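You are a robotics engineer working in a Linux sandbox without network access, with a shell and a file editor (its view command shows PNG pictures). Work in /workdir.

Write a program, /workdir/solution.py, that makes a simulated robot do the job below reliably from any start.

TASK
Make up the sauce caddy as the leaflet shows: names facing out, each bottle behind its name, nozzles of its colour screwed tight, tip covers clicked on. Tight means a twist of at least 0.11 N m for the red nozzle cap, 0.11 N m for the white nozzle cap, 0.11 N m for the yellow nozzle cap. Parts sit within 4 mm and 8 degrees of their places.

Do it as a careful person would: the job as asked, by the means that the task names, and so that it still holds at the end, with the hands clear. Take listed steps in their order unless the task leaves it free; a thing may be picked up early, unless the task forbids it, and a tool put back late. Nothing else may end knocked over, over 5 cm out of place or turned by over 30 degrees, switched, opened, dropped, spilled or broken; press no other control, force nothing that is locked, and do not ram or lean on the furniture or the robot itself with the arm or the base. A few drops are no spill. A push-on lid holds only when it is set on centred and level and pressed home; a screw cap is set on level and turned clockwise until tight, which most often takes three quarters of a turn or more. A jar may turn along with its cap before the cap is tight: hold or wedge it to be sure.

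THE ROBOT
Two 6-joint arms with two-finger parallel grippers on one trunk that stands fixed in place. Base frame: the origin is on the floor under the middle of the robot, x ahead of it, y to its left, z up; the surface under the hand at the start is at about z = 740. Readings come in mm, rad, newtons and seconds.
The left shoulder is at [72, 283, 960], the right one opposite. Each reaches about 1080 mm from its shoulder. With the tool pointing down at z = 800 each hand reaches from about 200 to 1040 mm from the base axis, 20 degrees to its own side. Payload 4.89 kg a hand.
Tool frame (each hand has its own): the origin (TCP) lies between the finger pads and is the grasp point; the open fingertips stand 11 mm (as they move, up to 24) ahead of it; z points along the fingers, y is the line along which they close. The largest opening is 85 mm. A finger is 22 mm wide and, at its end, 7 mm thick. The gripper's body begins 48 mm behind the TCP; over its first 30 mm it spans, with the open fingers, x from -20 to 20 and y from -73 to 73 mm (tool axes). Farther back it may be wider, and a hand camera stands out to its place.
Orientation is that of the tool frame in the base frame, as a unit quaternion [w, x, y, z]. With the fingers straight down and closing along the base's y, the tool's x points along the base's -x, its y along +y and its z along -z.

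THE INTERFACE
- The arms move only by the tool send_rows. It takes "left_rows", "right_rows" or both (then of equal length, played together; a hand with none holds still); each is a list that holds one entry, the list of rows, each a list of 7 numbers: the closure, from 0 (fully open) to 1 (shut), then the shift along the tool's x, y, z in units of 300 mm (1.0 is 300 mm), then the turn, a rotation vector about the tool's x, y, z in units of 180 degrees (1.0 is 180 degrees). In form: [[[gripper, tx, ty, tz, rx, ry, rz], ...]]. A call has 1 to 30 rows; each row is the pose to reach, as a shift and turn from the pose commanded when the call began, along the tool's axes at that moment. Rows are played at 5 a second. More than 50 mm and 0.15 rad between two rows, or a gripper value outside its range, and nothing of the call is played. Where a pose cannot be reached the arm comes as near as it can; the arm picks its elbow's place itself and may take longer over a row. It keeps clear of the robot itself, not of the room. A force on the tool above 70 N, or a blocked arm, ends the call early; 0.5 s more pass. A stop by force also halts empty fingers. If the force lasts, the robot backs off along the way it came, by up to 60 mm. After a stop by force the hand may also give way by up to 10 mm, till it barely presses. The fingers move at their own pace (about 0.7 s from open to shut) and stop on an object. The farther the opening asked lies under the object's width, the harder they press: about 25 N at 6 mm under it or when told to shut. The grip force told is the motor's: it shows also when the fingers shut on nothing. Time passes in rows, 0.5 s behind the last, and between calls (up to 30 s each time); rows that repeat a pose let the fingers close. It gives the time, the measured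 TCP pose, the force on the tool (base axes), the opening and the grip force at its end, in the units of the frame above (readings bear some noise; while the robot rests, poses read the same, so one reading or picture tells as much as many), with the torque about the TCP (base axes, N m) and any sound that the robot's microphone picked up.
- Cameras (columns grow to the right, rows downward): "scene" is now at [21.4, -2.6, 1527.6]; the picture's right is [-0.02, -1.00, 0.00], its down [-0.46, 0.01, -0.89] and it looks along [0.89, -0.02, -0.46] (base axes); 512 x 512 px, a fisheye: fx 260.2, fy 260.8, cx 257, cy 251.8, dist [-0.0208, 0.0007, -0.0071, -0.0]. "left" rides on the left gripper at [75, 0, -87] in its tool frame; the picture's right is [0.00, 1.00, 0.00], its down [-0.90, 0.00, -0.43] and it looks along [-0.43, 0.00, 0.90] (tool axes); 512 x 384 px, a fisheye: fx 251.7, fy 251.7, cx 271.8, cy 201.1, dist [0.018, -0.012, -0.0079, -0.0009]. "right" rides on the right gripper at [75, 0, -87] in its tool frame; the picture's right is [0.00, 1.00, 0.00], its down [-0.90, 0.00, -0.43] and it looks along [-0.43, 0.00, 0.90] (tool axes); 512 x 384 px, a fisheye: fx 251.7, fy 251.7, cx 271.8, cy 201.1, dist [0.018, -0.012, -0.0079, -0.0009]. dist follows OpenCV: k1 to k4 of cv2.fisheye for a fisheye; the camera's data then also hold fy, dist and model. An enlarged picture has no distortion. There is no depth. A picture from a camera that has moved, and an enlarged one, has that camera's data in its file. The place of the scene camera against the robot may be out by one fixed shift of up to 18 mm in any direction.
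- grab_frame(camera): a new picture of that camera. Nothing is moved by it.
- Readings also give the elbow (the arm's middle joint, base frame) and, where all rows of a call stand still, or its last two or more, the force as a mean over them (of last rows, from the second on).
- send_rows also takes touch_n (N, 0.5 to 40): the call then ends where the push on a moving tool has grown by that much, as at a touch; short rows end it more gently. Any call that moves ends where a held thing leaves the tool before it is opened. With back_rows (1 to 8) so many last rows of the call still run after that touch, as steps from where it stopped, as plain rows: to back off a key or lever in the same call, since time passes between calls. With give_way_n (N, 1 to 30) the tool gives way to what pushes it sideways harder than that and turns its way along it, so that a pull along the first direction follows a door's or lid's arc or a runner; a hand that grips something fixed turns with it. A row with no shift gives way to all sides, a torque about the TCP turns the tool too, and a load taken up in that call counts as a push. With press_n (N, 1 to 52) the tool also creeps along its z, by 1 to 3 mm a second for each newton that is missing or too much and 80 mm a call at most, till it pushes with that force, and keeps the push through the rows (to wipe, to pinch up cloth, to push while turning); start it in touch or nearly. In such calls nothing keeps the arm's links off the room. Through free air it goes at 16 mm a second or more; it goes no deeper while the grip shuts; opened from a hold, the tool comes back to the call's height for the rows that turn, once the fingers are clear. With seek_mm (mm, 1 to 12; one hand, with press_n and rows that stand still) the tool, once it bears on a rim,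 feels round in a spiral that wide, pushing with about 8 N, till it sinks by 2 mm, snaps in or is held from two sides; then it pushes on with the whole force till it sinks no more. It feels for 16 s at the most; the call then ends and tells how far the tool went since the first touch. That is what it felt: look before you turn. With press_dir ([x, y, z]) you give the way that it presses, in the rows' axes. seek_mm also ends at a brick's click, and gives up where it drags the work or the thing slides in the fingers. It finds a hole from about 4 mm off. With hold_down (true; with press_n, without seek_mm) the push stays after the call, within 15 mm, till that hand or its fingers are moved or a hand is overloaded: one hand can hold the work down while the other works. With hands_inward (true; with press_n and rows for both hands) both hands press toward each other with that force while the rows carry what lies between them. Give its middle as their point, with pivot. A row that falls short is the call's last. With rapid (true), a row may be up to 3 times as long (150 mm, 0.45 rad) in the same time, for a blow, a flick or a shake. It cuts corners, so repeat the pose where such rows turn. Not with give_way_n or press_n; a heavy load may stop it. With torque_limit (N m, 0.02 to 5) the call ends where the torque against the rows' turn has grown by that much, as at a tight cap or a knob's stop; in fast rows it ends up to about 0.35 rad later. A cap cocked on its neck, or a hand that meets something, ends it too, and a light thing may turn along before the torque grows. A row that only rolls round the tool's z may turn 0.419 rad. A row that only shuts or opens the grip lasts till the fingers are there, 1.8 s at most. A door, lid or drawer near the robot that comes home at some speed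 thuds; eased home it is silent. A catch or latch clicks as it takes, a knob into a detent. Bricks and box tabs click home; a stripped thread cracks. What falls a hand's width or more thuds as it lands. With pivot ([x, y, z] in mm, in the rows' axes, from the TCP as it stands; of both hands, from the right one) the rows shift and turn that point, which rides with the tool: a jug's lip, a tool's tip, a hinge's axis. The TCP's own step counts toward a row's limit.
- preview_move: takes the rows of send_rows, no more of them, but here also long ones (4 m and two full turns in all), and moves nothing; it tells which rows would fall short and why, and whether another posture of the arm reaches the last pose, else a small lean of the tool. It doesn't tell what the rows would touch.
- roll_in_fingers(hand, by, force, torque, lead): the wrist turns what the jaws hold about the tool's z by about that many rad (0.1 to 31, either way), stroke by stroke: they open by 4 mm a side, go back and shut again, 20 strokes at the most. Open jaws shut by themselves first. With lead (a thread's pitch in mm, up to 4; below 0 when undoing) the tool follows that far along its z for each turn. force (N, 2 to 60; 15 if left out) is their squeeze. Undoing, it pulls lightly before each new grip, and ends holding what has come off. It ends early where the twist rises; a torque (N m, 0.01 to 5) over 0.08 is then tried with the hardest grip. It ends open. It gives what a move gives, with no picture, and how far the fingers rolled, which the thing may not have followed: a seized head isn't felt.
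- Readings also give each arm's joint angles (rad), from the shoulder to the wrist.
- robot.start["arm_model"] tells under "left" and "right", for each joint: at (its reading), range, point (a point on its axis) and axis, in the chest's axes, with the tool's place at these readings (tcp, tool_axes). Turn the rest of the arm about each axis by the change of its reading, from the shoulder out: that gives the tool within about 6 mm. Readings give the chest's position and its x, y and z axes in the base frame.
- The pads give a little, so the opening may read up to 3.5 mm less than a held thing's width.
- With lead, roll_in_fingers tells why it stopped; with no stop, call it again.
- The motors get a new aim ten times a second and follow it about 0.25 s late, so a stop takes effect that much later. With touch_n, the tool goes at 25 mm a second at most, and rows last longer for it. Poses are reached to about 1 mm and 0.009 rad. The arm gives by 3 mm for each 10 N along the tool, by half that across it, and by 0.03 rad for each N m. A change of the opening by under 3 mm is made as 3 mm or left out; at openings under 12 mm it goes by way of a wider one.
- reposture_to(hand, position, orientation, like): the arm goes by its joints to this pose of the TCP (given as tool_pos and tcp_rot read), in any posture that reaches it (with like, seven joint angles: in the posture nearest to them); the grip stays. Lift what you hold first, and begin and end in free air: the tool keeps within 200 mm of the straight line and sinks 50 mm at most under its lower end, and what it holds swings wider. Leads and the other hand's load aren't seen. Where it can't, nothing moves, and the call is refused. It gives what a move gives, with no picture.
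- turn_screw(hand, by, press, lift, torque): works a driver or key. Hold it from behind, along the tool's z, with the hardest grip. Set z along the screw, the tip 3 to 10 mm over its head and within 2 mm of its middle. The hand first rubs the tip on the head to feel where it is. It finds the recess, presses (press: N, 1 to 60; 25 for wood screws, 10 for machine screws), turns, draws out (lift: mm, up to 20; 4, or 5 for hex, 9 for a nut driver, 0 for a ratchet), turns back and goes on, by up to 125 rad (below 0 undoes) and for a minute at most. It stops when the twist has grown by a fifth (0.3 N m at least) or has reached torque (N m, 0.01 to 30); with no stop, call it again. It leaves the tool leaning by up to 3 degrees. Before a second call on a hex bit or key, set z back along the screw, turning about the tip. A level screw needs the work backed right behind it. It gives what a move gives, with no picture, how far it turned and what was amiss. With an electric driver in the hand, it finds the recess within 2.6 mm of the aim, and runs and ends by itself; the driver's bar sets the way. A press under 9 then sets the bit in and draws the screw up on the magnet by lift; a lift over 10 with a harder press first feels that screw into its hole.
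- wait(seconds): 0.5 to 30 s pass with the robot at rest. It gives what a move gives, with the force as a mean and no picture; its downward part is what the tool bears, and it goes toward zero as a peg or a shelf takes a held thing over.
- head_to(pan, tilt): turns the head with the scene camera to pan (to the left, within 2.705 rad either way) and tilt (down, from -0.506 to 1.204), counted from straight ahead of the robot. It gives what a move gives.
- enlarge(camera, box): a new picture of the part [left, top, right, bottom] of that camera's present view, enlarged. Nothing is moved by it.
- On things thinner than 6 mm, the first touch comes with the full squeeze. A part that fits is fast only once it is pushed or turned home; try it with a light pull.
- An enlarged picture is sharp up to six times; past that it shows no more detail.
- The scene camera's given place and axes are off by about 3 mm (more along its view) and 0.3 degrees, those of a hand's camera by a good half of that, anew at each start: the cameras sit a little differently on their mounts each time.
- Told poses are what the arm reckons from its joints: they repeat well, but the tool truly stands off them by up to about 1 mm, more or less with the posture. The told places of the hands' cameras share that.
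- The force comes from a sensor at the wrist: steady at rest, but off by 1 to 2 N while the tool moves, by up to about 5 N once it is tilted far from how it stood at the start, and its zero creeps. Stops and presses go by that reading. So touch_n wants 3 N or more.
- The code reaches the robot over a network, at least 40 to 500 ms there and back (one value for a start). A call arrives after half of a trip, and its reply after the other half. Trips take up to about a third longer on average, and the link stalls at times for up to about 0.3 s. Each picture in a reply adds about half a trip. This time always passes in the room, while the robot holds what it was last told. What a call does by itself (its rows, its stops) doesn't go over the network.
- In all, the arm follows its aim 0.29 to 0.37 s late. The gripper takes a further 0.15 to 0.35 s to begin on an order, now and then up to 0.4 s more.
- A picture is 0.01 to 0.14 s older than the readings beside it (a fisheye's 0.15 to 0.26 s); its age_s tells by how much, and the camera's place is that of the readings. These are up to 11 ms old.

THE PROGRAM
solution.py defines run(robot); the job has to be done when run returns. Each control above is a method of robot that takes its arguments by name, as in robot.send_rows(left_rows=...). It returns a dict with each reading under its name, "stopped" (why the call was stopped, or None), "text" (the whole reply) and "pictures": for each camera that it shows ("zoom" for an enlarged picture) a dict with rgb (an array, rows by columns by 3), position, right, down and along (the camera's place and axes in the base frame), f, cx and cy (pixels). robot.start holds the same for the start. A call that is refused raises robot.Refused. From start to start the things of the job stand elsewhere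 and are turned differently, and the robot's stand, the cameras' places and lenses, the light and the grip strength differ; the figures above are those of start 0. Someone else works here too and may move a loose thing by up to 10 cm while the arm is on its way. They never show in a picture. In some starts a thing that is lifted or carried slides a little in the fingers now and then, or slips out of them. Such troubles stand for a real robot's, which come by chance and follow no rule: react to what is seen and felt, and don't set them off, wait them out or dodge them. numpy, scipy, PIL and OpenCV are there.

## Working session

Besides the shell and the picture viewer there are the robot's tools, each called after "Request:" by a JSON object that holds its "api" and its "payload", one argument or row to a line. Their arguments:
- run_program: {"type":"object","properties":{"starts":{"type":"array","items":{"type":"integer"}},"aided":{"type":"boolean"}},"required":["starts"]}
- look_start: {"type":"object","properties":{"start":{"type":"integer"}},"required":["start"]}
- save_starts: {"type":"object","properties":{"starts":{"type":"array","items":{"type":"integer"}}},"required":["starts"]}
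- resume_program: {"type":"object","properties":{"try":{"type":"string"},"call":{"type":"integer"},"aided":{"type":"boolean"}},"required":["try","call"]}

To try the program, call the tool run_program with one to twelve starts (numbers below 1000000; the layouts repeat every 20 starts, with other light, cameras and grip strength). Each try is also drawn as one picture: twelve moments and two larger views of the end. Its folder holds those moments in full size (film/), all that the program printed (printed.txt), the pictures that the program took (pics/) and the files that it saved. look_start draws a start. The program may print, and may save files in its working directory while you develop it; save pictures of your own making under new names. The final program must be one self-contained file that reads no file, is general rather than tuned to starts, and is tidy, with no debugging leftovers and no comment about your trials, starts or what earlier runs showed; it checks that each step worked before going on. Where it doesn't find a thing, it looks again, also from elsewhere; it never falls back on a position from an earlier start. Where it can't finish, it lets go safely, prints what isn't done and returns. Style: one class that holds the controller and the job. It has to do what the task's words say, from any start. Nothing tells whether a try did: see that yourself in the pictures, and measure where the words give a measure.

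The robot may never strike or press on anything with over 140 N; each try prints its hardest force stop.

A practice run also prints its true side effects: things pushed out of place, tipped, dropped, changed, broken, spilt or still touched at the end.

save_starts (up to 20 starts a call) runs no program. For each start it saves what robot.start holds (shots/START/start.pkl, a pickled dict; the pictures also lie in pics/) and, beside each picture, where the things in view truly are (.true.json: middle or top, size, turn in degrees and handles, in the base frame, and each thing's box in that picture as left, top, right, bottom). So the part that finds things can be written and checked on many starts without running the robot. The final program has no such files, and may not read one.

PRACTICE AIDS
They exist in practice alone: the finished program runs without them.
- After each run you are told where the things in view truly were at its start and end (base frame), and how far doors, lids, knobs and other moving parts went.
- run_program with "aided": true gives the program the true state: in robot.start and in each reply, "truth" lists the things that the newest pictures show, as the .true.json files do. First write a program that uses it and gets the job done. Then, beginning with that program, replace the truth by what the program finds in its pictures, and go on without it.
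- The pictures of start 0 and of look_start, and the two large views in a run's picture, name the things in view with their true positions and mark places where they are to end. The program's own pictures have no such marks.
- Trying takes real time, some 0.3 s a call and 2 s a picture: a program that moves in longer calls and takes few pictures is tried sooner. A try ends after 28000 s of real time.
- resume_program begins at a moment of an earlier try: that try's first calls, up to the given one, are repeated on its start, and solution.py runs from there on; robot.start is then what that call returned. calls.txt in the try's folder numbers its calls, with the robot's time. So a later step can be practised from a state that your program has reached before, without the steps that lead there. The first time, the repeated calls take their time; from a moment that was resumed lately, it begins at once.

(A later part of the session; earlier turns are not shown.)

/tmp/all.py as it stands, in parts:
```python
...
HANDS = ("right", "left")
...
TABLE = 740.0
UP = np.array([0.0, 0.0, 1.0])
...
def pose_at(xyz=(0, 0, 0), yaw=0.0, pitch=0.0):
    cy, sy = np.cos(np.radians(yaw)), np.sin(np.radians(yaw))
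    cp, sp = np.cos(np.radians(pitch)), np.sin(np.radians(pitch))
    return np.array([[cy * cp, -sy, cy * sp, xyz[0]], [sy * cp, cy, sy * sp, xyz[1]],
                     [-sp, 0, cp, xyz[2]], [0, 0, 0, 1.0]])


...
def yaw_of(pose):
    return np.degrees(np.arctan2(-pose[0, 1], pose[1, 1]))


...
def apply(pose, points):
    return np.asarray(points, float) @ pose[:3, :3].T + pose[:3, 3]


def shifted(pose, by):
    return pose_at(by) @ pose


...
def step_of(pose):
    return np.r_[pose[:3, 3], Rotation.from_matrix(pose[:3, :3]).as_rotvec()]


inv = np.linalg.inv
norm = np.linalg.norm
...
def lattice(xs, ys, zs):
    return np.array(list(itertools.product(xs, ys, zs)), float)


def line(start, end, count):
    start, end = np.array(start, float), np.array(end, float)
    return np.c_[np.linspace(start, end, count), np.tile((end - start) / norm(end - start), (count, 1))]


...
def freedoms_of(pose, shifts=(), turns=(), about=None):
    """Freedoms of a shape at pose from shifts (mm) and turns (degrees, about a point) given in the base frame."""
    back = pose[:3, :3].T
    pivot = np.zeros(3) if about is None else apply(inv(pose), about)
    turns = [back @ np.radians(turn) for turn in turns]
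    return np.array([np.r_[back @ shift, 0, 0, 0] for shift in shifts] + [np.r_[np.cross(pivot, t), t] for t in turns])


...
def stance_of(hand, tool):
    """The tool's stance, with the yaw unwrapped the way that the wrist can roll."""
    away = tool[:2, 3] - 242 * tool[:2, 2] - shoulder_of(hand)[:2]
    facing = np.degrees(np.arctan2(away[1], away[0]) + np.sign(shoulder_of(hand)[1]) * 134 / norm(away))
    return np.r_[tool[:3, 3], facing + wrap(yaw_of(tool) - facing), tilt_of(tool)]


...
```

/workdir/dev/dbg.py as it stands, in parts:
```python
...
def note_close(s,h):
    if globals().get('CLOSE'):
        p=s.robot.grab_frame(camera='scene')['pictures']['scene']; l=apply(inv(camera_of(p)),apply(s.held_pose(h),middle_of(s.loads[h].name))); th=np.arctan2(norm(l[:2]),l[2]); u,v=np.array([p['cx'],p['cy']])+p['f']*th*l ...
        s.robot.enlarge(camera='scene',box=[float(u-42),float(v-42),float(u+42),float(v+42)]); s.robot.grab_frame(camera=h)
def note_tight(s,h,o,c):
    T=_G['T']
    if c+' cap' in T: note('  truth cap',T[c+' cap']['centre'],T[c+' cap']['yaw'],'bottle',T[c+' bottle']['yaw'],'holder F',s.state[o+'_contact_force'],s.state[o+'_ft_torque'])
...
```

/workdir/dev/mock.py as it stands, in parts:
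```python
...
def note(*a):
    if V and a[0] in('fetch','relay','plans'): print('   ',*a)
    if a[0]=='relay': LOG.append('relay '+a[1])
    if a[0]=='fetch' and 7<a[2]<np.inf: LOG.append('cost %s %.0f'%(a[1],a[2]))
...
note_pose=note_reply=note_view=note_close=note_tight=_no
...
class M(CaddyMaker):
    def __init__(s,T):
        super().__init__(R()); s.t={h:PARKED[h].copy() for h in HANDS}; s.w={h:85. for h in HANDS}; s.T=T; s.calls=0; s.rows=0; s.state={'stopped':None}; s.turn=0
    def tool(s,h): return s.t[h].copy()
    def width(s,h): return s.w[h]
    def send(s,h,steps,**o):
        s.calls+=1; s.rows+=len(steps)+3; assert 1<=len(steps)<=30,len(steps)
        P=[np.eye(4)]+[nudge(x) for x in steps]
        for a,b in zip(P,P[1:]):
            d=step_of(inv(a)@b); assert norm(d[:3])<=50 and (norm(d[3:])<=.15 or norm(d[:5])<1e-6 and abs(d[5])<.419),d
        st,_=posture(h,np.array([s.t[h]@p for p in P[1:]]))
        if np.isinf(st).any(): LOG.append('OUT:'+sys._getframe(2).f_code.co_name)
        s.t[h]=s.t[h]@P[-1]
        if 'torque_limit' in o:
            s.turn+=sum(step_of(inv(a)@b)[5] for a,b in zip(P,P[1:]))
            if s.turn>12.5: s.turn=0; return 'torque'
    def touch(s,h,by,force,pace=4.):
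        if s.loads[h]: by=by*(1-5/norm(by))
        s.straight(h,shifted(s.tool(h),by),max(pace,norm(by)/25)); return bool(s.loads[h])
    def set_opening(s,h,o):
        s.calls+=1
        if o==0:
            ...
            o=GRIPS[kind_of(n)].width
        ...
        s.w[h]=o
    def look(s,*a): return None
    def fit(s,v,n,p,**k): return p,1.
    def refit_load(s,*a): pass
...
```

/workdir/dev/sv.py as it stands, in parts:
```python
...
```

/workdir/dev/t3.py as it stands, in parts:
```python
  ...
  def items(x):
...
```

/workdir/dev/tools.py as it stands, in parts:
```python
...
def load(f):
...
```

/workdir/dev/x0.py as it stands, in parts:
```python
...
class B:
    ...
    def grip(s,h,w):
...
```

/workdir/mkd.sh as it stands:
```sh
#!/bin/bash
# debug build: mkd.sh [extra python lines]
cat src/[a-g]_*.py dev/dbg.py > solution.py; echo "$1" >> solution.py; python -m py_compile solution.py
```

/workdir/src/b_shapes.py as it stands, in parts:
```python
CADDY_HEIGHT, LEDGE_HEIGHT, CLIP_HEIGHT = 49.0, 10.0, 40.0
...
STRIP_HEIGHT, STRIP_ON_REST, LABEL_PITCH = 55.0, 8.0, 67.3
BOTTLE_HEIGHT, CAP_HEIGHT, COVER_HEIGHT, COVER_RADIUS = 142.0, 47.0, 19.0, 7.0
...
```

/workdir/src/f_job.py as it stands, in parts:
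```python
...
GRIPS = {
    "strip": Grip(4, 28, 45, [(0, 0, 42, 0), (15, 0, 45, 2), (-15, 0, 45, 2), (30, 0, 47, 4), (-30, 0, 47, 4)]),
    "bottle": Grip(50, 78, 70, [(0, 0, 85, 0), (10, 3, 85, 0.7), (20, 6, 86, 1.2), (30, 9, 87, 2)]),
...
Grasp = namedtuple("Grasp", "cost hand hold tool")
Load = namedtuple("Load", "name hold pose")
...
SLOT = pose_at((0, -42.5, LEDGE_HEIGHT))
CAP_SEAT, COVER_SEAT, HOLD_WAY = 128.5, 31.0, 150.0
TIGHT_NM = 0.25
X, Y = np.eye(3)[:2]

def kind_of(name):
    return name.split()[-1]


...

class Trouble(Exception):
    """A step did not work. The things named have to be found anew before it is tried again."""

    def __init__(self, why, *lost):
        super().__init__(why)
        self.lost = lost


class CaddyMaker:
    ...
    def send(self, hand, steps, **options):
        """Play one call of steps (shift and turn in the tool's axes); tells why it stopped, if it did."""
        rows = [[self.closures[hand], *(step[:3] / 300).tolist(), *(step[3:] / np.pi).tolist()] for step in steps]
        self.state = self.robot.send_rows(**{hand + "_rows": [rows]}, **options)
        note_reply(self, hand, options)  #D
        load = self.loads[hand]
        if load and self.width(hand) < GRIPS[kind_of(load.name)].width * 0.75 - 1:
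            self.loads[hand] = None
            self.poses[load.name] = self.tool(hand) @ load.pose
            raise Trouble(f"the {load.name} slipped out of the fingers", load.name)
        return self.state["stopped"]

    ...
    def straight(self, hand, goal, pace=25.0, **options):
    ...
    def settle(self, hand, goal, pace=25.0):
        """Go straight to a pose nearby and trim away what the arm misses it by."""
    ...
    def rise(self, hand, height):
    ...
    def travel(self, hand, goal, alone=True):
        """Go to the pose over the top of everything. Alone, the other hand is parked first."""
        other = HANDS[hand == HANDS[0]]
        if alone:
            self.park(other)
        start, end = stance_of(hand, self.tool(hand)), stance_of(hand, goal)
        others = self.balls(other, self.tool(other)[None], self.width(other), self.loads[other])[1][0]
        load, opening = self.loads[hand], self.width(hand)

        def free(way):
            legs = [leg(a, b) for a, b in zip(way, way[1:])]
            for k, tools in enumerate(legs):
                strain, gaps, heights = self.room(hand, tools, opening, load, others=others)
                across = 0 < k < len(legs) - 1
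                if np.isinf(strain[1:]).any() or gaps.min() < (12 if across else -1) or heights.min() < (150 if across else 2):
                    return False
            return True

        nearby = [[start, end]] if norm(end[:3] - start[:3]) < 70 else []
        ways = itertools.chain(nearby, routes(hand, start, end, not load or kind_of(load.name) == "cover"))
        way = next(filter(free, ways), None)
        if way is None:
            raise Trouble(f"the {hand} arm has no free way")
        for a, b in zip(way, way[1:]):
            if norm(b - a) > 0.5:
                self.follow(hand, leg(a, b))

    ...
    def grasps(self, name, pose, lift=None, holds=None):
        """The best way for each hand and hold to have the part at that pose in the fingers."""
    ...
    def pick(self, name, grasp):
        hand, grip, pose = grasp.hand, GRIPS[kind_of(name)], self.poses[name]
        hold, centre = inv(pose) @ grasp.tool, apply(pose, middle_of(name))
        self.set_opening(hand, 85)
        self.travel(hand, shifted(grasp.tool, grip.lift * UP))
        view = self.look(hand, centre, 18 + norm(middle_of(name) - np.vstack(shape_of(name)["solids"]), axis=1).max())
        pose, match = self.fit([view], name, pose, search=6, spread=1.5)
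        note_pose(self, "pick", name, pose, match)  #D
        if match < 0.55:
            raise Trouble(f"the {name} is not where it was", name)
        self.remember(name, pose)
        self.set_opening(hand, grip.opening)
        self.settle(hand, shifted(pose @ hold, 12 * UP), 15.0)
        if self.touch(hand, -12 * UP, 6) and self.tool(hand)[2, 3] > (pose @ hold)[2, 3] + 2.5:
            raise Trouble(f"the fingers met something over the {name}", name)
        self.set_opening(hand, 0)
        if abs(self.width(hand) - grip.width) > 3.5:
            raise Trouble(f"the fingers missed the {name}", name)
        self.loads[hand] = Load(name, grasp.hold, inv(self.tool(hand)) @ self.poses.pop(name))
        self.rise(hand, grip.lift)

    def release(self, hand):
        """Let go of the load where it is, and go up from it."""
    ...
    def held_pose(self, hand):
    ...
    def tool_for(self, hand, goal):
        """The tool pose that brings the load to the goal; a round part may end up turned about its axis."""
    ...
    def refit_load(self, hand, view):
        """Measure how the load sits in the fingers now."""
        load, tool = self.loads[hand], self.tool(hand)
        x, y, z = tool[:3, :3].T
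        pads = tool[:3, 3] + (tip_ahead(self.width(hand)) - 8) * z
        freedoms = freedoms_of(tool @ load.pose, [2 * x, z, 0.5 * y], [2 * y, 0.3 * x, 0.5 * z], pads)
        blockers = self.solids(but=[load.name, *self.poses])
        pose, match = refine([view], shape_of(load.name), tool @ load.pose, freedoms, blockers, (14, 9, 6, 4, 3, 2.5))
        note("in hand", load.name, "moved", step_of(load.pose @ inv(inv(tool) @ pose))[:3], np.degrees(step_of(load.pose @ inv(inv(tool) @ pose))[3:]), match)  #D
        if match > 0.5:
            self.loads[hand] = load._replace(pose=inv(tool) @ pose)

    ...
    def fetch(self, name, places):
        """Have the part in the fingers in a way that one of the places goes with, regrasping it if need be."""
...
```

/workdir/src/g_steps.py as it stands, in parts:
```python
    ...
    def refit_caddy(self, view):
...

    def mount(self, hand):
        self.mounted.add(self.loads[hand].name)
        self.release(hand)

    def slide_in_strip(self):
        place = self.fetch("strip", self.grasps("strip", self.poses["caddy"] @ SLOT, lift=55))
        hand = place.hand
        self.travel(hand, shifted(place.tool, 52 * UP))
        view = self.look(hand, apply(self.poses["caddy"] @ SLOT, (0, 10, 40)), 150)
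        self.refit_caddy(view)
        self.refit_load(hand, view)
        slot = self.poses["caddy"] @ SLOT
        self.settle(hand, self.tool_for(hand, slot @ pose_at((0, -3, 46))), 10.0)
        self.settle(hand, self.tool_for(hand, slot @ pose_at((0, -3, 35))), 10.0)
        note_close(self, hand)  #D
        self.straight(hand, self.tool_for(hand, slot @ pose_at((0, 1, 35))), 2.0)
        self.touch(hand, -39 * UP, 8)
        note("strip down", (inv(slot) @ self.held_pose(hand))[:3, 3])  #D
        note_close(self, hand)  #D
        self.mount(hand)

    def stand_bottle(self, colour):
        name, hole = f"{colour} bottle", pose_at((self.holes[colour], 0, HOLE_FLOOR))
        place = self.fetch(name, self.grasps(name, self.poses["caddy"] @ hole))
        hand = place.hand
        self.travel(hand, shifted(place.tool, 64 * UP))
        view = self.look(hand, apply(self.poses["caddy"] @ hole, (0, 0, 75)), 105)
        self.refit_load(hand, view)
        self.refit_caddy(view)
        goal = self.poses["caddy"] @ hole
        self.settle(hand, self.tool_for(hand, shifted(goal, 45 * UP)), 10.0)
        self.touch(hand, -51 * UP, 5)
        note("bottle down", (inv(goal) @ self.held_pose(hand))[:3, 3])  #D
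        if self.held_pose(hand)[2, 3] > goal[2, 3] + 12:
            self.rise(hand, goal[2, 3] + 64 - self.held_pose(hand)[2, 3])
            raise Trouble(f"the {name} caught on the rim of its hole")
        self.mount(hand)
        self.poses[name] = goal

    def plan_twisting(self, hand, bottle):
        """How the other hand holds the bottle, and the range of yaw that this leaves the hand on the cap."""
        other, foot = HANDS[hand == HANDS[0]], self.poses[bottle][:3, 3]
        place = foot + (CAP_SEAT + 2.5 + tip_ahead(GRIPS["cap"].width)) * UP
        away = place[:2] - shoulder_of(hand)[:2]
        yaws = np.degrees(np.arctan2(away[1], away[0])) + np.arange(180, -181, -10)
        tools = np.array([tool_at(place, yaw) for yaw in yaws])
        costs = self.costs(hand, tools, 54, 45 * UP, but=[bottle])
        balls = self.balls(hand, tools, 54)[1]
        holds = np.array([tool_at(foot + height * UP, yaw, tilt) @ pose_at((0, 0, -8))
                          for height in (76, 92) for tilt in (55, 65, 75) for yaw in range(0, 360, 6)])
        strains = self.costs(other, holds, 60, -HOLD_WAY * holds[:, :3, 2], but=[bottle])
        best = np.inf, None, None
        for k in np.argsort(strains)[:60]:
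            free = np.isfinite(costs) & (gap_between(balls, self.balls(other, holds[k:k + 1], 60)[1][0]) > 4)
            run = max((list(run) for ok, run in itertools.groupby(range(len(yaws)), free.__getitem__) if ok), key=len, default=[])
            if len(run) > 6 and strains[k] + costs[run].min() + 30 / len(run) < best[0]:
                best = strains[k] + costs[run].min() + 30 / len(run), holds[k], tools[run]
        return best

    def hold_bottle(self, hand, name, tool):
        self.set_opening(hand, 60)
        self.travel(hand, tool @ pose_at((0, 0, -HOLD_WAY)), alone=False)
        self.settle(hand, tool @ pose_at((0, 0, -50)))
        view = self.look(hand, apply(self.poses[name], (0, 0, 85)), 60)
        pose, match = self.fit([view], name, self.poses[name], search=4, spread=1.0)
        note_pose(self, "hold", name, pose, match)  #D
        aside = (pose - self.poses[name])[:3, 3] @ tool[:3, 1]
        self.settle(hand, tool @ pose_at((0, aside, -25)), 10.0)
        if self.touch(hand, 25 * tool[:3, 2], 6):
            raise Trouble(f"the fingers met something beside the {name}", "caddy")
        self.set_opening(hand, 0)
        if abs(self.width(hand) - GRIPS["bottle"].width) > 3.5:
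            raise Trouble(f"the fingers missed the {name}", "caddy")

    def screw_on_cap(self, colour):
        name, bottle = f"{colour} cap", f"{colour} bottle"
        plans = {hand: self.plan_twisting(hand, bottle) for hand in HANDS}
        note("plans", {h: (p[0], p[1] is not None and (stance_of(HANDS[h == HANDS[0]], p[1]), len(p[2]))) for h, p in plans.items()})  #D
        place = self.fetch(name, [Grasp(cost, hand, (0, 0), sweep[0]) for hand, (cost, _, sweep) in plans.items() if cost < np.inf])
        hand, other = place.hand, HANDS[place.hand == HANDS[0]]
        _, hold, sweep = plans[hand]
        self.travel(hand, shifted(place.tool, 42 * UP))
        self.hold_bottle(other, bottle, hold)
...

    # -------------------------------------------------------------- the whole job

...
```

```bash
cd /workdir && python - <<'E'
import re
def sub(f,a,b,n=1):
    s=open(f).read(); assert s.count(a)>=1,(f,a); open(f,'w').write(s.replace(a,b,n))
f='src/b_shapes.py'
s=open(f).read()
i=s.index('BOARD = '); j=s.index('REST = ')
s=s[:i]+'''STRIP = {"solids": [lattice((-104, 104), (-2, 2), (0, STRIP_HEIGHT))],
         "edges": np.vstack([line((x, -1.3, STRIP_HEIGHT), (x, 1.3, STRIP_HEIGHT), 8) for x in (-104, 104)])}
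'''+s[j:]
open(f,'w').write(s)
f='src/f_job.py'
sub(f,'[(0, 0, 42, 0), (15, 0, 45, 2), (-15, 0, 45, 2), (30, 0, 47, 4), (-30, 0, 47, 4)]','[(0, -8, 42, 0), (15, -18, 45, 2), (-15, 0, 45, 2), (30, -18, 47, 4), (-30, 0, 47, 4)]')
sub(f,'128.5, 31.0, 150.0\nTIGHT_NM = 0.25','128.5, 37.0, 150.0\nSNUG_NM, TIGHT_NM = 0.2, 0.28')
sub(f,'''class Trouble(''','''def pinched(name, pose):
    """How a part at that pose in the tool frame sits once the pads have squared and centred it."""
    axis = pose[:3, 2] * (1, 0, 1)
    axis /= norm(axis)
    back = pose[1, 1] * Y if name == "strip" else np.cross(axis, pose[:3, 0])
    back /= norm(back)
    return np.r_[np.c_[np.cross(back, axis), back, axis, pose[:3, 3] * (1, 0, 1)], pose[3:]]


class Trouble(''')
sub(f,'''            self.poses[load.name] = self.tool(hand) @ load.pose
''','''            self.poses[load.name] = pose_at((*apply(self.tool(hand), load.pose[:3, 3])[:2], TABLE))
''')
sub(f,'Load(name, grasp.hold, inv(self.tool(hand)) @ self.poses.pop(name))','Load(name, grasp.hold, pinched(name, inv(self.tool(hand)) @ self.poses.pop(name)))')
sub(f,'''        if self.touch(hand, -12 * UP, 6) and self.tool(hand)[2, 3] > (pose @ hold)[2, 3] + 2.5:
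            raise Trouble(f"the fingers met something over the {name}", name)
        self.set_opening(hand, 0)
        if abs(self.width(hand) - grip.width) > 3.5:
            raise Trouble(f"the fingers missed the {name}", name)
''','''        self.touch(hand, -12 * UP, 6)
        if self.tool(hand)[2, 3] < (pose @ hold)[2, 3] + 2.5:
            self.set_opening(hand, 0)
        if abs(self.width(hand) - grip.width) > min(3.5, grip.width / 2):
            self.set_opening(hand, grip.opening)
            self.rise(hand, grip.lift)
            raise Trouble(f"the fingers missed the {name}", name)
''')
f='src/g_steps.py'
s=open(f).read()
i=s.index('    def slide_in_strip'); j=s.index('    def stand_bottle')
s=s[:i]+'''    def square_strip(self, hand):
        """Level the strip by setting it down on the caddy's top, and measure there how the two lie."""
        ridge = pose_at((0, -33, CADDY_HEIGHT))
        self.travel(hand, self.tool_for(hand, shifted(self.poses["caddy"] @ ridge, 20 * UP)))
        self.refit_caddy(self.look(hand, apply(self.poses["caddy"] @ ridge, (0, 0, 30)), 190))
        self.settle(hand, self.tool_for(hand, shifted(self.poses["caddy"] @ ridge, 10 * UP)), 10.0)
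        if not self.touch(hand, -16 * UP, 8, pace=3.0):
            raise Trouble("the strip did not meet the caddy's top", "caddy")
        held = self.held_pose(hand)
        level = pose_at((*held[:2, 3], TABLE + CADDY_HEIGHT), yaw_of(held))
        self.loads[hand] = self.loads[hand]._replace(pose=pinched("strip", inv(self.tool(hand)) @ level))
        self.rise(hand, 4)
        view = self.look(hand, apply(level, (0, 0, 30)), 190)
        self.refit_load(hand, view)
        self.refit_caddy(view)

    def slide_in_strip(self):
        """Lay the strip's lower edge against the caddy's front, over the clips, and slide it down along it."""
        hand = self.fetch("strip", self.grasps("strip", self.poses["caddy"] @ SLOT, lift=60)).hand
        for aside in (0, 1.3, -1.3, 2.6, -2.6):
            self.square_strip(hand)
            slot = self.poses["caddy"] @ SLOT
            for offset in ((aside, -3, 43), (aside, -3, 35)):
                self.settle(hand, self.tool_for(hand, slot @ pose_at(offset)), 8.0)
            self.straight(hand, self.tool_for(hand, slot @ pose_at((aside, 1.8, 35))), 2.0)
            note_close(self, hand)  #D
            self.touch(hand, -40 * UP, 7)
            self.refit_caddy(self.look(hand, apply(slot, (0, 0, 50)), 190))
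            ends = apply(inv(self.poses["caddy"] @ SLOT) @ self.held_pose(hand), [(-104, 0, 0), (104, 0, 0)])
            note("strip down", ends.ravel())  #D
            if np.abs(ends[:, 1:]).max() < 3:
                return self.mount(hand, self.poses["caddy"] @ SLOT)
            self.rise(hand, 59 - ends[:, 2].mean())
        raise Trouble("the strip does not go in behind the clips", "caddy")

'''+s[j:]
s=s.replace('''    def mount(self, hand):
        self.mounted.add(self.loads[hand].name)
        self.release(hand)
''','''    def mount(self, hand, seat):
        name = self.loads[hand].name
        self.mounted.add(name)
        self.release(hand)
        self.poses[name] = seat
''').replace('''        self.mount(hand)
        self.poses[name] = goal
''','''        self.mount(hand, goal)
''')
i=s.index('    def screw_on_cap'); j=s.index('    # -------------------------------------------------------------- the whole job')
s=s[:i]+'''    def roll(self, hand, angle, pace, **options):
        """Turn the tool clockwise about its own axis; tells why it stopped, if it did."""
        rows = int(abs(angle) / pace) + 1
        shares = np.minimum(np.arange(1, rows + 3) / rows, 1)
        return self.send(hand, np.outer(shares, (0, 0, 0, 0, 0, np.radians(angle))), **options)

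    def regrip(self, hand, first, angle=0.0):
        """Let go of the cap and take it anew, that far clockwise from the yaw first; gives the twist read while open."""
        load, self.loads[hand] = self.loads[hand], None
        gripping = self.tool(hand)
        by = angle - ((first - yaw_of(gripping) + 30) % 360 - 30)
        self.set_opening(hand, 54)
        self.roll(hand, by, 22)
        self.settle(hand, gripping @ pose_at(yaw=by))
        idle = self.state[hand + "_ft_torque"][2]
        self.set_opening(hand, 0)
        self.loads[hand] = load
        return idle

    def tighten(self, hand, idle):
        """Turn on in small steps; tells whether the cap stands a twist well over the one asked for."""
        twists = []
        while len(twists) < 12 and not (twists and twists[-1] > TIGHT_NM):
            self.roll(hand, 4, 5)
            twists.append(self.state[hand + "_ft_torque"][2] - idle)
        note("twists", np.array(twists))  #D
        return twists[-1] > TIGHT_NM or np.median(twists[-5:]) > SNUG_NM

    def screw_down(self, hand, bottle, stroke):
        """Turn the cap till it is tight. If it binds before it is down, it sits cocked and is taken off again."""
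        first, strokes = yaw_of(self.tool(hand)), 0
        while strokes * stroke < 1500:
            strokes += 1
            stopped = self.roll(hand, stroke, 9, press_n=6, torque_limit=SNUG_NM)
            height = self.held_pose(hand)[2, 3] - bottle[2, 3]
            note("stroke", (first - yaw_of(self.tool(hand)) + 30) % 360 - 30, height)  #D
            idle = self.regrip(hand, first)
            if stopped:
                if not self.tighten(hand, idle):
                    self.regrip(hand, first)
                elif height < CAP_SEAT + 3.5:
                    return True
                else:
                    break
        for _ in range(strokes + 1):
            self.regrip(hand, first, stroke)
            self.roll(hand, -stroke, 15)
        return False

    def screw_on_cap(self, colour):
        name, bottle = f"{colour} cap", f"{colour} bottle"
        plans = {hand: self.plan_twisting(hand, bottle) for hand in HANDS}
        note("plans", {h: (p[0], p[1] is not None and (stance_of(HANDS[h == HANDS[0]], p[1]), len(p[2]))) for h, p in plans.items()})  #D
        place = self.fetch(name, [Grasp(cost, hand, (0, 0), sweep[0]) for hand, (cost, _, sweep) in plans.items() if cost < np.inf])
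        hand, other = place.hand, other_hand(place.hand)
        _, hold, sweep = plans[hand]
        self.travel(hand, shifted(place.tool, 42 * UP))
        self.refit_caddy(self.look(hand, apply(self.poses[bottle], (0, 0, 60)), 150))
        hold, above = (shifted(tool, self.poses[bottle][:3, 3] * (1, 1, 0) - place.tool[:3, 3] * (1, 1, 0))
                       for tool in (hold, shifted(place.tool, 42 * UP)))
        self.settle(hand, above)
        self.set_opening(other, 60)
        self.travel(other, hold @ pose_at((0, 0, -HOLD_WAY)), alone=False)
        try:
            self.hold_bottle(other, bottle, hold)
            view = self.look(hand, apply(self.poses[bottle], (0, 0, 145)), 60)
            self.refit_load(hand, view)
            pose, match = self.fit([view], bottle, self.poses[bottle], search=4, spread=1.5)
            note_pose(self, "neck", bottle, pose, match)  #D
            self.settle(hand, self.tool_for(hand, pose @ pose_at((0, 0, BOTTLE_HEIGHT + 3))), 10.0)
            self.touch(hand, -20 * UP, 4, pace=3.0)
            note("cap on", (inv(pose) @ self.held_pose(hand))[:3, 3])  #D
            if not self.screw_down(hand, pose, min(240, 10 * (len(sweep) - 1))):
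                self.rise(hand, 35)
                raise Trouble(f"the {name} does not screw down")
            note_tight(self, hand, other, colour)  #D
            self.mount(hand, self.poses[bottle] @ pose_at((0, 0, CAP_SEAT)))
        finally:
            self.set_opening(other, 60)
            self.straight(other, self.tool(other) @ inv(pose_at((0, 0, HOLD_WAY + (inv(hold) @ self.tool(other))[2, 3]))))

    def click_on_cover(self, colour):
        name, cap = f"{colour} cover", f"{colour} cap"
        place = self.fetch(name, self.grasps(name, self.poses[cap] @ pose_at((0, 0, COVER_SEAT))))
        hand = place.hand
        self.travel(hand, shifted(place.tool, 24 * UP))
        view = self.look(hand, apply(self.poses[cap], (0, 0, 40)), 48)
        self.refit_load(hand, view)
        pose, match = self.fit([view], cap, self.poses[cap], search=4, spread=1.0)
        note_pose(self, "nozzle", cap, pose, match)  #D
        if match < 0.5:
            raise Trouble(f"the {cap} is not where it was", "caddy")
        self.settle(hand, self.tool_for(hand, pose @ pose_at((0, 0, CAP_HEIGHT + 3))), 10.0)
        self.touch(hand, -18 * UP, 5, pace=2.0)
        heard, height = self.state.get("heard"), (inv(pose) @ self.held_pose(hand))[2, 3]
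        note("cover on", (inv(pose) @ self.held_pose(hand))[:3, 3])  #D
        if height < COVER_SEAT + 5:
            self.send(hand, np.zeros((6, 6)), press_n=12, press_dir=(-self.tool(hand)[2, :3]).tolist())
            heard, height = heard or self.state.get("heard"), (inv(pose) @ self.held_pose(hand))[2, 3]
            note("cover pressed", heard, (inv(pose) @ self.held_pose(hand))[:3, 3])  #D
        if not heard:
            self.rise(hand, COVER_SEAT + 24 - height)
            raise Trouble(f"the {name} did not click on")
        self.mount(hand, self.poses[cap] @ pose_at((0, 0, COVER_SEAT)))

'''+s[j:]
s=s.replace('''        self.set_opening(hand, 60)
        self.travel(hand, tool @ pose_at((0, 0, -HOLD_WAY)), alone=False)
        self.settle(hand, tool @ pose_at((0, 0, -50)))''','''        self.settle(hand, tool @ pose_at((0, 0, -50)))''').replace('other, foot = HANDS[hand == HANDS[0]]','other, foot = other_hand(hand)')
open(f,'w').write(s)
f='src/f_job.py'
sub(f,'other = HANDS[hand == HANDS[0]]','other = other_hand(hand)')
sub(f,'def kind_of(name):','''def other_hand(hand):
    return HANDS[1 - HANDS.index(hand)]


def kind_of(name):''')
sub(f,'''        freedoms = freedoms_of(tool @ load.pose, [2 * x, z, 0.5 * y], [2 * y, 0.3 * x, 0.5 * z], pads)
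''','''        shifts, turns = [2 * x, z, 0.5 * y], [2 * y, 0.3 * x, 0.5 * z]
        if load.name == "strip":
            shifts, turns = [2 * self.held_pose(hand)[:3, 0], 0.3 * y], [0.2 * UP]
        freedoms = freedoms_of(tool @ load.pose, shifts, turns, pads)
''')
s=open('dev/mock.py').read()
s=s.replace("""        if s.loads[h]: by=by*(1-5/norm(by))
""","""        if s.loads[h]: by=by*(1-(6 if norm(by)<17 else 5)/norm(by))
        s.state['heard']='snap'
""").replace("""            s.turn+=sum(step_of(inv(a)@b)[5] for a,b in zip(P,P[1:]))
            if s.turn>12.5: s.turn=0; return 'torque'""","""            s.turn+=sum(step_of(inv(a)@b)[5] for a,b in zip(P,P[1:]))
            if s.turn>12.5: s.turn=0; return 'torque'
    def tighten(s,h,i): return True""").replace("s.state={'stopped':None};","s.state={'stopped':None,'left_ft_torque':[0,0,0],'right_ft_torque':[0,0,0]};")
open('dev/mock.py','w').write(s)
E
(python dev/mock.py 0 1 2 3 4 5 6 7 8 9 > /tmp/m0.txt 2>&1 &  python dev/mock.py 10 11 12 13 14 15 16 17 18 19 > /tmp/m1.txt 2>&1; wait); cat /tmp/m0.txt /tmp/m1.txt | uniq
```

```text
0 | ok | 282 | calls 485s cpu 6s
1 | ok | 308 | calls 532s cpu 5s | relay white cap
Trouble: the right arm has no free way.
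2 | FAIL | 194 | calls 338s cpu 8s
3 | ok | 278 | calls 506s cpu 4s
Trouble: the right arm has no free way.
4 | FAIL | 246 | calls 452s cpu 8s
5 | ok | 289 | calls 509s cpu 6s | relay yellow cap
6 | ok | 269 | calls 482s cpu 5s
7 | ok | 269 | calls 482s cpu 5s
8 | ok | 299 | calls 495s cpu 7s
9 | ok | 273 | calls 483s cpu 5s
10 | ok | 277 | calls 497s cpu 5s
11 | ok | 273 | calls 489s cpu 5s
12 | ok | 286 | calls 488s cpu 5s
13 | ok | 271 | calls 475s cpu 5s
14 | ok | 284 | calls 510s cpu 5s
Trouble: the right arm has no free way.
15 | FAIL | 193 | calls 336s cpu 8s
16 | ok | 286 | calls 490s cpu 6s
17 | ok | 305 | calls 514s cpu 5s | relay red cap
Trouble: no hand can take the yellow cap to its place.
18 | FAIL | 170 | calls 299s cpu 6s
Trouble: no hand can take the white cap to its place.
19 | FAIL | 131 | calls 225s cpu 8s
```

```bash
cd /workdir && ./mkd.sh
```

```text
(no output)
```

Request:
{"api": "run_program", "payload": {
  "starts": [0,1,6,8],
  "aided": true
}}

```text
start 0: the program ran to its end; ended at 420 s after 219 calls; force stops 0; side effects: caddy mayo on the floor; picture: runs/013_start0/film.png
truly, at the start (base frame, mm): sauce caddy middle [645.0, 13.0, 764.0], turned 104.0 degrees; name strip middle [761.0, -265.0, 775.0], turned -90.0 degrees; red sauce bottle middle [534.0, 394.0, 811.0], turned 9.0 degrees; white sauce bottle middle [514.0, 145.0, 811.0], turned -60.0 degrees; yellow sauce bottle middle [606.0, 227.0, 811.0], turned -88.0 degrees; red nozzle cap middle [828.0, -220.0, 763.0], turned 165.0 degrees; red tip cover middle [619.0, -336.0, 747.0], turned -99.0 degrees; white nozzle cap middle [468.0, -283.0, 763.0], turned 70.0 degrees; white tip cover middle [607.0, -186.0, 749.0], turned -63.0 degrees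; yellow nozzle cap middle [627.0, -444.0, 763.0], turned -140.0 degrees; yellow tip cover middle [566.0, -264.0, 747.0], turned 87.0 degrees; drying rest middle [761.0, -265.0, 753.0], turned -90.0 degrees; leaflet middle [987.0, -292.0, 873.0], turned -95.0 degrees
truly, at the end (base frame, mm): sauce caddy middle [645.0, 13.0, 764.0], turned 104.0 degrees; name strip middle [682.0, 21.0, 776.0], turned 104.0 degrees; red sauce bottle middle [658.0, -57.0, 820.0], turned -29.0 degrees; white sauce bottle middle [314.0, -2758.0, 25.0], turned -88.0 degrees; yellow sauce bottle middle [606.0, 227.0, 811.0], turned -88.0 degrees; red nozzle cap middle [828.0, -220.0, 763.0], turned 165.0 degrees; red tip cover middle [619.0, -336.0, 747.0], turned -99.0 degrees; white nozzle cap middle [468.0, -283.0, 763.0], turned 70.0 degrees; white tip cover middle [607.0, -186.0, 749.0], turned -63.0 degrees; yellow nozzle cap middle [627.0, -444.0, 763.0], turned -140.0 degrees; yellow tip cover middle [566.0, -264.0, 747.0], turned 87.0 degrees; leaflet middle [987.0, -292.0, 873.0], turned -95.0 degrees; drying rest middle [761.0, -265.0, 753.0], turned -90.0 degrees
6, -0.05, 0.01] w 78.30
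#94    left {} [534.4, 393.7, 914.1] F [-0.3, 0.3, -0.6] T [-0.02, -0.04, 0.01] w 27.90 stopped in row 8 (left hand): the held thing left the tool; the commanded pose is now the measured one
Trouble: the red bottle slipped out of the fingers.
#97 inspect red bottle [534.5 392.6 810.8] yaw -0.0 lean 0 0.86 [0.94] err [ 0.5  0.6 -0.2]
#97 fetch red bottle 0.03 ('left', (0, 0), array([534.5 , 392.59, 845.71,  10.  ,   0.  ]))
#100 pick red bottle [535.  392.5 810.4] yaw -0.0 lean 0 0.98 err [ 1.   0.5 -0.6]
#105    left {'touch_n': 6} [535.0, 392.7, 845.6] F [-0.3, 0.9, 0.4] T [-0.14, -0.02, 0.01] w 78.10
#111 in hand red bottle moved [ 0.15  0.16 -0.1 ] [ 0.1  -0.26 -0.01] 0.92
#111 refit caddy [645.5  13.6 764. ] yaw 103.7 lean 0 1.00 err [0.7 0.7 0. ] dyaw -0.3
#115    left {'touch_n': 5} [658.0, -57.2, 854.5] F [-0.3, 0.0, -1.7] T [-0.02, 0.02, 0.02] w 49.90 stopped in row 16 (left hand): the force on the tool changed by as much as was asked; the commanded pose now lies on the row's line, as far along as the tool got
#115 bottle down [ 0.43 -0.58 -0.47]
#117 fetch white bottle 0.03 ('left', (0, 0), array([513.83, 145.05, 846.07, -20.  ,   0.  ]))
#120 pick white bottle [514.1 145.  811.1] yaw -0.0 lean 0 0.98 err [ 0.1 -0.   0.1]
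#125    left {'touch_n': 6} [514.1, 145.7, 846.5] F [-0.3, 0.1, 0.0] T [-0.01, -0.04, 0.01] w 78.30
#128    left {} [513.1, 145.1, 1002.6] F [-0.4, 0.2, -0.8] T [-0.01, -0.06, 0.0] w 28.40 heard: thud stopped in row 5 (left hand): the held thing left the tool; the commanded pose is now the measured one
Trouble: the white bottle slipped out of the fingers.
#129    left {} [513.2, 145.1, 1002.7] F [-0.5, 0.1, -0.3] T [0.0, -0.07, 0.0] w 84.70 heard: thud
#131 inspect white bottle not seen 0.00
Trouble: the white bottle is nowhere to be seen.
Trouble: the white bottle is nowhere to be seen.
Trouble: the white bottle is nowhere to be seen.
Traceback (most recent call last):
  File "solution.py", line 1305, in run
    try: _run(_Log(robot))
         ~~~~^^^^^^^^^^^^^
  File "solution.py", line 1256, in run
    CaddyMaker(robot).work()
    ~~~~~~~~~~~~~~~~~~~~~~^^
  File "solution.py", line 1250, in work
    self.persist(step, colour)
    ~~~~~~~~~~~~^^^^^^^^^^^^^^
  File "solution.py", line 1237, in persist
    self.locate(name)
    ~~~~~~~~~~~^^^^^^
  File "solution.py", line 868, in locate
    raise Trouble(f"the {name} is nowhere to be seen", name)
<run_path>.Trouble: the white bottle is nowhere to be seen

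start 1: the program ran to its end; ended at 933 s after 476 calls; force stops 0; side effects: caddy mayo tip is still touched; picture: runs/013_start1/film.png
truly, at the start (base frame, mm): sauce caddy middle [721.0, -146.0, 764.0], turned 92.0 degrees; name strip middle [800.0, -347.0, 775.0], turned -91.0 degrees; red sauce bottle middle [819.0, 242.0, 811.0], turned -141.0 degrees; white sauce bottle middle [768.0, 103.0, 811.0], turned -53.0 degrees; yellow sauce bottle middle [593.0, 173.0, 811.0], turned -60.0 degrees; red nozzle cap middle [591.0, -145.0, 763.0], turned 180.0 degrees; red tip cover middle [752.0, -536.0, 747.0], turned -21.0 degrees; white nozzle cap middle [634.0, -374.0, 763.0], turned -48.0 degrees; white tip cover middle [656.0, -296.0, 747.0], turned -125.0 degrees; yellow nozzle cap middle [567.0, -19.0, 763.0], turned 118.0 degrees; yellow tip cover middle [723.0, -430.0, 747.0], turned -113.0 degrees; drying rest middle [800.0, -347.0, 753.0], turned -91.0 degrees
truly, at the end (base frame, mm): sauce caddy middle [721.0, -146.0, 764.0], turned 92.0 degrees; name strip middle [758.0, -147.0, 776.0], turned 92.0 degrees; red sauce bottle middle [718.0, -218.0, 820.0], turned -180.0 degrees; white sauce bottle middle [716.0, -146.0, 820.0], turned -89.0 degrees; yellow sauce bottle middle [714.0, -74.0, 820.0], turned -50.0 degrees; red nozzle cap middle [718.0, -218.0, 901.0], turned -25.0 degrees; red tip cover middle [718.0, -218.0, 924.0], turned 168.0 degrees; white nozzle cap middle [716.0, -146.0, 901.0], turned 90.0 degrees; white tip cover middle [724.0, -146.0, 948.0], turned 180.0 degrees; yellow nozzle cap middle [714.0, -74.0, 901.0], turned -94.0 degrees; yellow tip cover middle [723.0, -430.0, 747.0], turned -113.0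 degrees; drying rest middle [800.0, -347.0, 753.0], turned -91.0 degrees; leaflet middle [982.0, -353.0, 873.0], turned -95.0 degrees
43 N
#466    right {} [705.4, -146.3, 940.2] F [-0.2, -1.4, 0.1] T [0.08, -0.02, 0.19] w 14.50 hardest press of base, trunk or arm so far: 43 N
#467    right {'touch_n': 5} [705.7, -146.1, 922.4] F [0.6, -1.1, 0.3] T [0.08, 0.01, 0.16] w 14.50 hardest press of base, trunk or arm so far: 43 N
#467 cover on [ 0.33 -0.42 31.56]
#468    right {'press_n': 12} [705.9, -146.4, 914.1] F [2.7, -1.6, 9.8] T [0.03, -0.16, 0.14] w 14.50 hardest press of base, trunk or arm so far: 43 N
#468 cover pressed None [ 0.01 -0.76 23.42]
#469    right {} [705.9, -146.5, 946.6] F [0.4, -1.7, 0.5] T [0.09, 0.05, 0.22] w 14.50 hardest press of base, trunk or arm so far: 43 N
Trouble: the white cover did not click on.
#470    right {} [688.5, -147.2, 953.4] F [0.9, -0.8, -0.2] T [0.09, 0.03, 0.07] w 14.50 hardest press of base, trunk or arm so far: 43 N
#471 in hand white cover moved [-0.53 -0.1  -1.35] [-0.    3.38  0.06] 0.71
#471 nozzle white cap [ 718.1 -146.   901. ] yaw 91.7 lean 0 0.77 err [2.1 0.  0. ]
#472    right {} [703.6, -146.1, 941.9] F [0.7, -0.6, 0.7] T [0.04, 0.09, 0.09] w 14.50 hardest press of base, trunk or arm so far: 43 N
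#473    right {} [703.5, -146.0, 941.9] F [-0.2, -0.6, -0.2] T [0.05, -0.07, 0.08] w 14.50 hardest press of base, trunk or arm so far: 43 N
#474    right {} [703.5, -146.0, 941.8] F [-0.3, -0.8, -0.1] T [0.06, -0.08, 0.1] w 14.50 hardest press of base, trunk or arm so far: 43 N
#475    right {'touch_n': 5} [703.3, -145.7, 938.9] F [0.9, -1.1, 1.8] T [0.07, 0.12, 0.16] w 14.50 hardest press of base, trunk or arm so far: 43 N stopped in row 6 (right hand): the force on the tool changed by as much as was asked; the commanded pose now lies on the row's line, as far along as the tool got
#475 cover on [ 0.22  0.14 47.19]
#476    right {} [703.2, -145.8, 952.5] F [0.3, -1.1, -0.1] T [0.09, -0.02, 0.13] w 14.50 hardest press of base, trunk or arm so far: 43 N
Trouble: the white cover did not click on.
Traceback (most recent call last):
  File "solution.py", line 1305, in run
    try: _run(_Log(robot))
         ~~~~^^^^^^^^^^^^^
  File "solution.py", line 1256, in run
    CaddyMaker(robot).work()
    ~~~~~~~~~~~~~~~~~~~~~~^^
  File "solution.py", line 1250, in work
    self.persist(step, colour)
    ~~~~~~~~~~~~^^^^^^^^^^^^^^
  File "solution.py", line 1238, in persist
    return step(*arguments)
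  File "solution.py", line 1227, in click_on_cover
    raise Trouble(f"the {name} did not click on")
<run_path>.Trouble: the white cover did not click on

start 6: the program ran to its end; ended at 424 s after 219 calls; force stops 0; side effects: none; picture: runs/013_start6/film.png
truly, at the start (base frame, mm): sauce caddy middle [718.0, 106.0, 764.0], turned -85.0 degrees; name strip middle [894.0, -154.0, 775.0], turned -103.0 degrees; red sauce bottle middle [758.0, 480.0, 811.0], turned -167.0 degrees; white sauce bottle middle [663.0, 277.0, 811.0], turned 135.0 degrees; yellow sauce bottle middle [858.0, 295.0, 811.0], turned -65.0 degrees; red nozzle cap middle [720.0, -93.0, 763.0], turned -58.0 degrees; red tip cover middle [808.0, -194.0, 747.0], turned 44.0 degrees; white nozzle cap middle [742.0, -241.0, 763.0], turned -45.0 degrees; white tip cover middle [816.0, -97.0, 747.0], turned 22.0 degrees; yellow nozzle cap middle [926.0, 156.0, 763.0], turned 164.0 degrees; yellow tip cover middle [715.0, -178.0, 747.0], turned 160.0 degrees; drying rest middle [894.0, -154.0, 753.0], turned -103.0 degrees
truly, at the end (base frame, mm): sauce caddy middle [719.0, 106.0, 764.0], turned -85.0 degrees; name strip middle [681.0, 103.0, 776.0], turned -85.0 degrees; red sauce bottle middle [717.0, 178.0, 820.0], turned 168.0 degrees; white sauce bottle middle [723.0, 107.0, 820.0], turned 90.0 degrees; yellow sauce bottle middle [730.0, 35.0, 820.0], turned -104.0 degrees; red nozzle cap middle [717.0, 178.0, 901.0], turned 124.0 degrees; red tip cover middle [808.0, -194.0, 747.0], turned 44.0 degrees; white nozzle cap middle [742.0, -241.0, 763.0], turned -45.0 degrees; white tip cover middle [816.0, -97.0, 747.0], turned 22.0 degrees; yellow nozzle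 cap middle [926.0, 156.0, 763.0], turned 164.0 degrees; yellow tip cover middle [715.0, -178.0, 747.0], turned 160.0 degrees
), (array([714.88, 106.81, 842.15,   6.  ,  75.  ]), 33)), 'left': ((3.2821136323506694), (array([714.88, 106.81, 842.15,   6.  ,  75.  ]), 33))}
#213 fetch white cap 3.65 ('right', (0, 0), array([ 742.36, -240.29,  764.75,    0.  ,    0.  ]))
#215    right {} [566.5, 211.1, 932.8] F [-3.0, -0.6, 1.2] T [0.05, 0.03, 0.19] w 84.90 right hand out of reach, approached as far as the arm can: row 1 (row 1: the arm would meet the robot's body; short by 9.0 mm and 0.0 rad)
Trouble: the right arm fell short.
#215 plans {'right': ((3.638276286523565), (array([714.88, 106.81, 842.15,   6.  ,  75.  ]), 33)), 'left': ((3.2821136323506694), (array([714.88, 106.81, 842.15,   6.  ,  75.  ]), 33))}
#215 fetch white cap 3.65 ('right', (0, 0), array([ 742.36, -240.29,  764.75,    0.  ,    0.  ]))
#217    right {} [566.5, 211.1, 932.8] F [-3.0, -0.7, 1.3] T [0.06, 0.04, 0.19] w 84.90 right hand out of reach, approached as far as the arm can: row 1 (row 1: the arm would meet the robot's body; short by 9.0 mm and 0.0 rad)
Trouble: the right arm fell short.
#217 plans {'right': ((3.638276286523565), (array([714.88, 106.81, 842.15,   6.  ,  75.  ]), 33)), 'left': ((3.2821136323506694), (array([714.88, 106.81, 842.15,   6.  ,  75.  ]), 33))}
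#217 fetch white cap 3.65 ('right', (0, 0), array([ 742.36, -240.29,  764.75,    0.  ,    0.  ]))
#219    right {} [566.5, 211.1, 932.8] F [-3.1, -0.8, 0.9] T [0.05, -0.03, 0.21] w 84.90 right hand out of reach, approached as far as the arm can: row 1 (row 1: the arm would meet the robot's body; short by 9.0 mm and 0.0 rad)
Trouble: the right arm fell short.
ddyMaker(robot).work()
    ~~~~~~~~~~~~~~~~~~~~~~^^
  File "solution.py", line 1250, in work
    self.persist(step, colour)
    ~~~~~~~~~~~~^^^^^^^^^^^^^^
  File "solution.py", line 1238, in persist
    return step(*arguments)
  File "solution.py", line 1178, in screw_on_cap
    place = self.fetch(name, [Grasp(cost, hand, (0, 0), sweep[0]) for hand, (cost, _, sweep) in plans.items() if cost < np.inf])
  File "solution.py", line 1013, in fetch
    self.pick(name, pick)
    ~~~~~~~~~^^^^^^^^^^^^
  File "solution.py", line 928, in pick
    self.travel(hand, shifted(grasp.tool, grip.lift * UP))
    ~~~~~~~~~~~^^^^^^^^^^^^^^^^^^^^^^^^^^^^^^^^^^^^^^^^^^^
  File "solution.py", line 717, in travel
    self.follow(hand, leg(a, b))
    ~~~~~~~~~~~^^^^^^^^^^^^^^^^^
  File "solution.py", line 639, in follow
    raise Trouble(f"the {hand} arm fell short")
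<run_path>.Trouble: the right arm fell short

start 8: the program ran to its end; ended at 935 s after 488 calls; force stops 0; side effects: none; picture: runs/013_start8/film.png
truly, at the start (base frame, mm): sauce caddy middle [778.0, 88.0, 764.0], turned 7.0 degrees; name strip middle [866.0, -183.0, 775.0], turned -96.0 degrees; red sauce bottle middle [654.0, 495.0, 811.0], turned -96.0 degrees; white sauce bottle middle [857.0, 248.0, 811.0], turned -89.0 degrees; yellow sauce bottle middle [689.0, 350.0, 811.0], turned -119.0 degrees; red nozzle cap middle [671.0, -36.0, 763.0], turned 174.0 degrees; red tip cover middle [820.0, -353.0, 747.0], turned 77.0 degrees; white nozzle cap middle [619.0, -234.0, 763.0], turned 15.0 degrees; white tip cover middle [806.0, -87.0, 749.0], turned -117.0 degrees; yellow nozzle cap middle [530.0, -190.0, 763.0], turned -101.0 degrees; yellow tip cover middle [764.0, -103.0, 747.0], turned 136.0 degrees; drying rest middle [866.0, -183.0, 753.0], turned -96.0 degrees
truly, at the end (base frame, mm): sauce caddy middle [778.0, 89.0, 764.0], turned 7.0 degrees; name strip middle [782.0, 52.0, 776.0], turned 7.0 degrees; red sauce bottle middle [705.0, 85.0, 820.0], turned -131.0 degrees; white sauce bottle middle [778.0, 94.0, 820.0], turned -102.0 degrees; yellow sauce bottle middle [849.0, 103.0, 820.0], turned -142.0 degrees; red nozzle cap middle [705.0, 85.0, 901.0], turned -14.0 degrees; red tip cover middle [705.0, 85.0, 924.0], turned -152.0 degrees; white nozzle cap middle [777.0, 94.0, 901.0], turned 13.0 degrees; white tip cover middle [777.0, 94.0, 924.0], turned -111.0 degrees; yellow nozzle cap middle [849.0, 103.0, 901.0], turned -83.0 degrees; yellow tip cover middle [849.0, 103.0, 924.0], turned -116.0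 degrees
0.1 -0.6  0.6]
#432    left {'touch_n': 6} [806.5, -87.3, 766.6] F [0.3, 0.0, 0.1] T [0.03, 0.04, 0.0] w 34.00
#438 in hand white cover moved [ 0.04 -0.14  0.8 ] [-0.04 -1.59 -0.  ] 0.79
#438 nozzle white cap [778.6  93.7 900.7] yaw 7.2 lean 0 0.76 err [ 0.6 -0.3 -0.3]
#442    left {'touch_n': 5} [779.8, 92.6, 950.9] F [0.0, 0.2, 1.6] T [0.0, 0.06, 0.02] w 14.50 stopped in row 6 (left hand): the force on the tool changed by as much as was asked; the commanded pose now lies on the row's line, as far along as the tool got
#442 cover on [ 0.76 -0.99 47.9 ]
Trouble: the white cover did not click on.
#445 in hand white cover moved [-0.13  0.02  0.06] [-0.01  0.03 -0.01] 0.77
#445 nozzle white cap [778.   94.2 900.7] yaw 7.2 lean 0 0.78 err [ 0.   0.2 -0.3]
#449    left {'touch_n': 5} [778.7, 94.2, 942.4] F [-0.1, 0.1, 1.4] T [-0.01, 0.08, 0.01] w 14.50 stopped in row 10 (left hand): the force on the tool changed by as much as was asked; the commanded pose now lies on the row's line, as far along as the tool got
#449 cover on [ 0.3   0.25 39.41]
#450    left {'press_n': 12} [778.8, 94.2, 940.8] F [-3.2, -0.6, 11.8] T [-0.01, 0.18, 0.02] w 14.50 heard: snap
#450 cover pressed snap [ 0.34  0.2  37.81]
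#452 fetch yellow cover 0.48 ('right', (4, 0), array([759.26, -99.71, 767.9 , 135.3 , -30.  ]))
#459 pick yellow cover [ 756.9 -104.9  747.2] yaw 135.3 lean 90 0.00 err [-48.1  44.1   0.2] dyaw -88.7
Trouble: the yellow cover is not where it was.
#462 inspect yellow cover [ 803.9 -148.7  747.2] yaw 134.3 lean 90 1.00 [1.   1.   0.78 0.77] err [-1.1  0.3  0.2] dyaw -89.7
#462 fetch yellow cover 0.51 ('right', (4, 0), array([ 799.75, -144.48,  767.9 ,  134.33,  -30.  ]))
#468 pick yellow cover [ 803.7 -148.7  747.3] yaw 134.3 lean 90 0.99 err [-1.3  0.3  0.3] dyaw -89.7
#473    right {'touch_n': 6} [799.2, -144.3, 768.0] F [0.1, -0.4, 0.1] T [-0.01, -0.01, 0.03] w 34.00
#479 in hand yellow cover moved [-0.04 -0.11 -0.47] [ 0.03 -0.02 -0.11] 0.97
#479 nozzle yellow cap [848.3 102.9 900.5] yaw 7.2 lean 0 0.83 err [-0.7 -0.1 -0.5]
#483    right {'touch_n': 5} [844.0, 82.2, 930.9] F [1.0, 1.0, 0.7] T [0.0, 0.02, 0.08] w 14.00 stopped in row 11 (right hand): the force on the tool changed by as much as was asked; the commanded pose now lies on the row's line, as far along as the tool got
#483 cover on [ 0.31 -0.03 38.04]
#484    right {'press_n': 12} [843.6, 81.6, 929.5] F [1.1, 2.4, 12.2] T [0.18, -0.09, 0.05] w 14.00 heard: snap
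#484 cover pressed snap [-0.12 -0.48 36.77]
```

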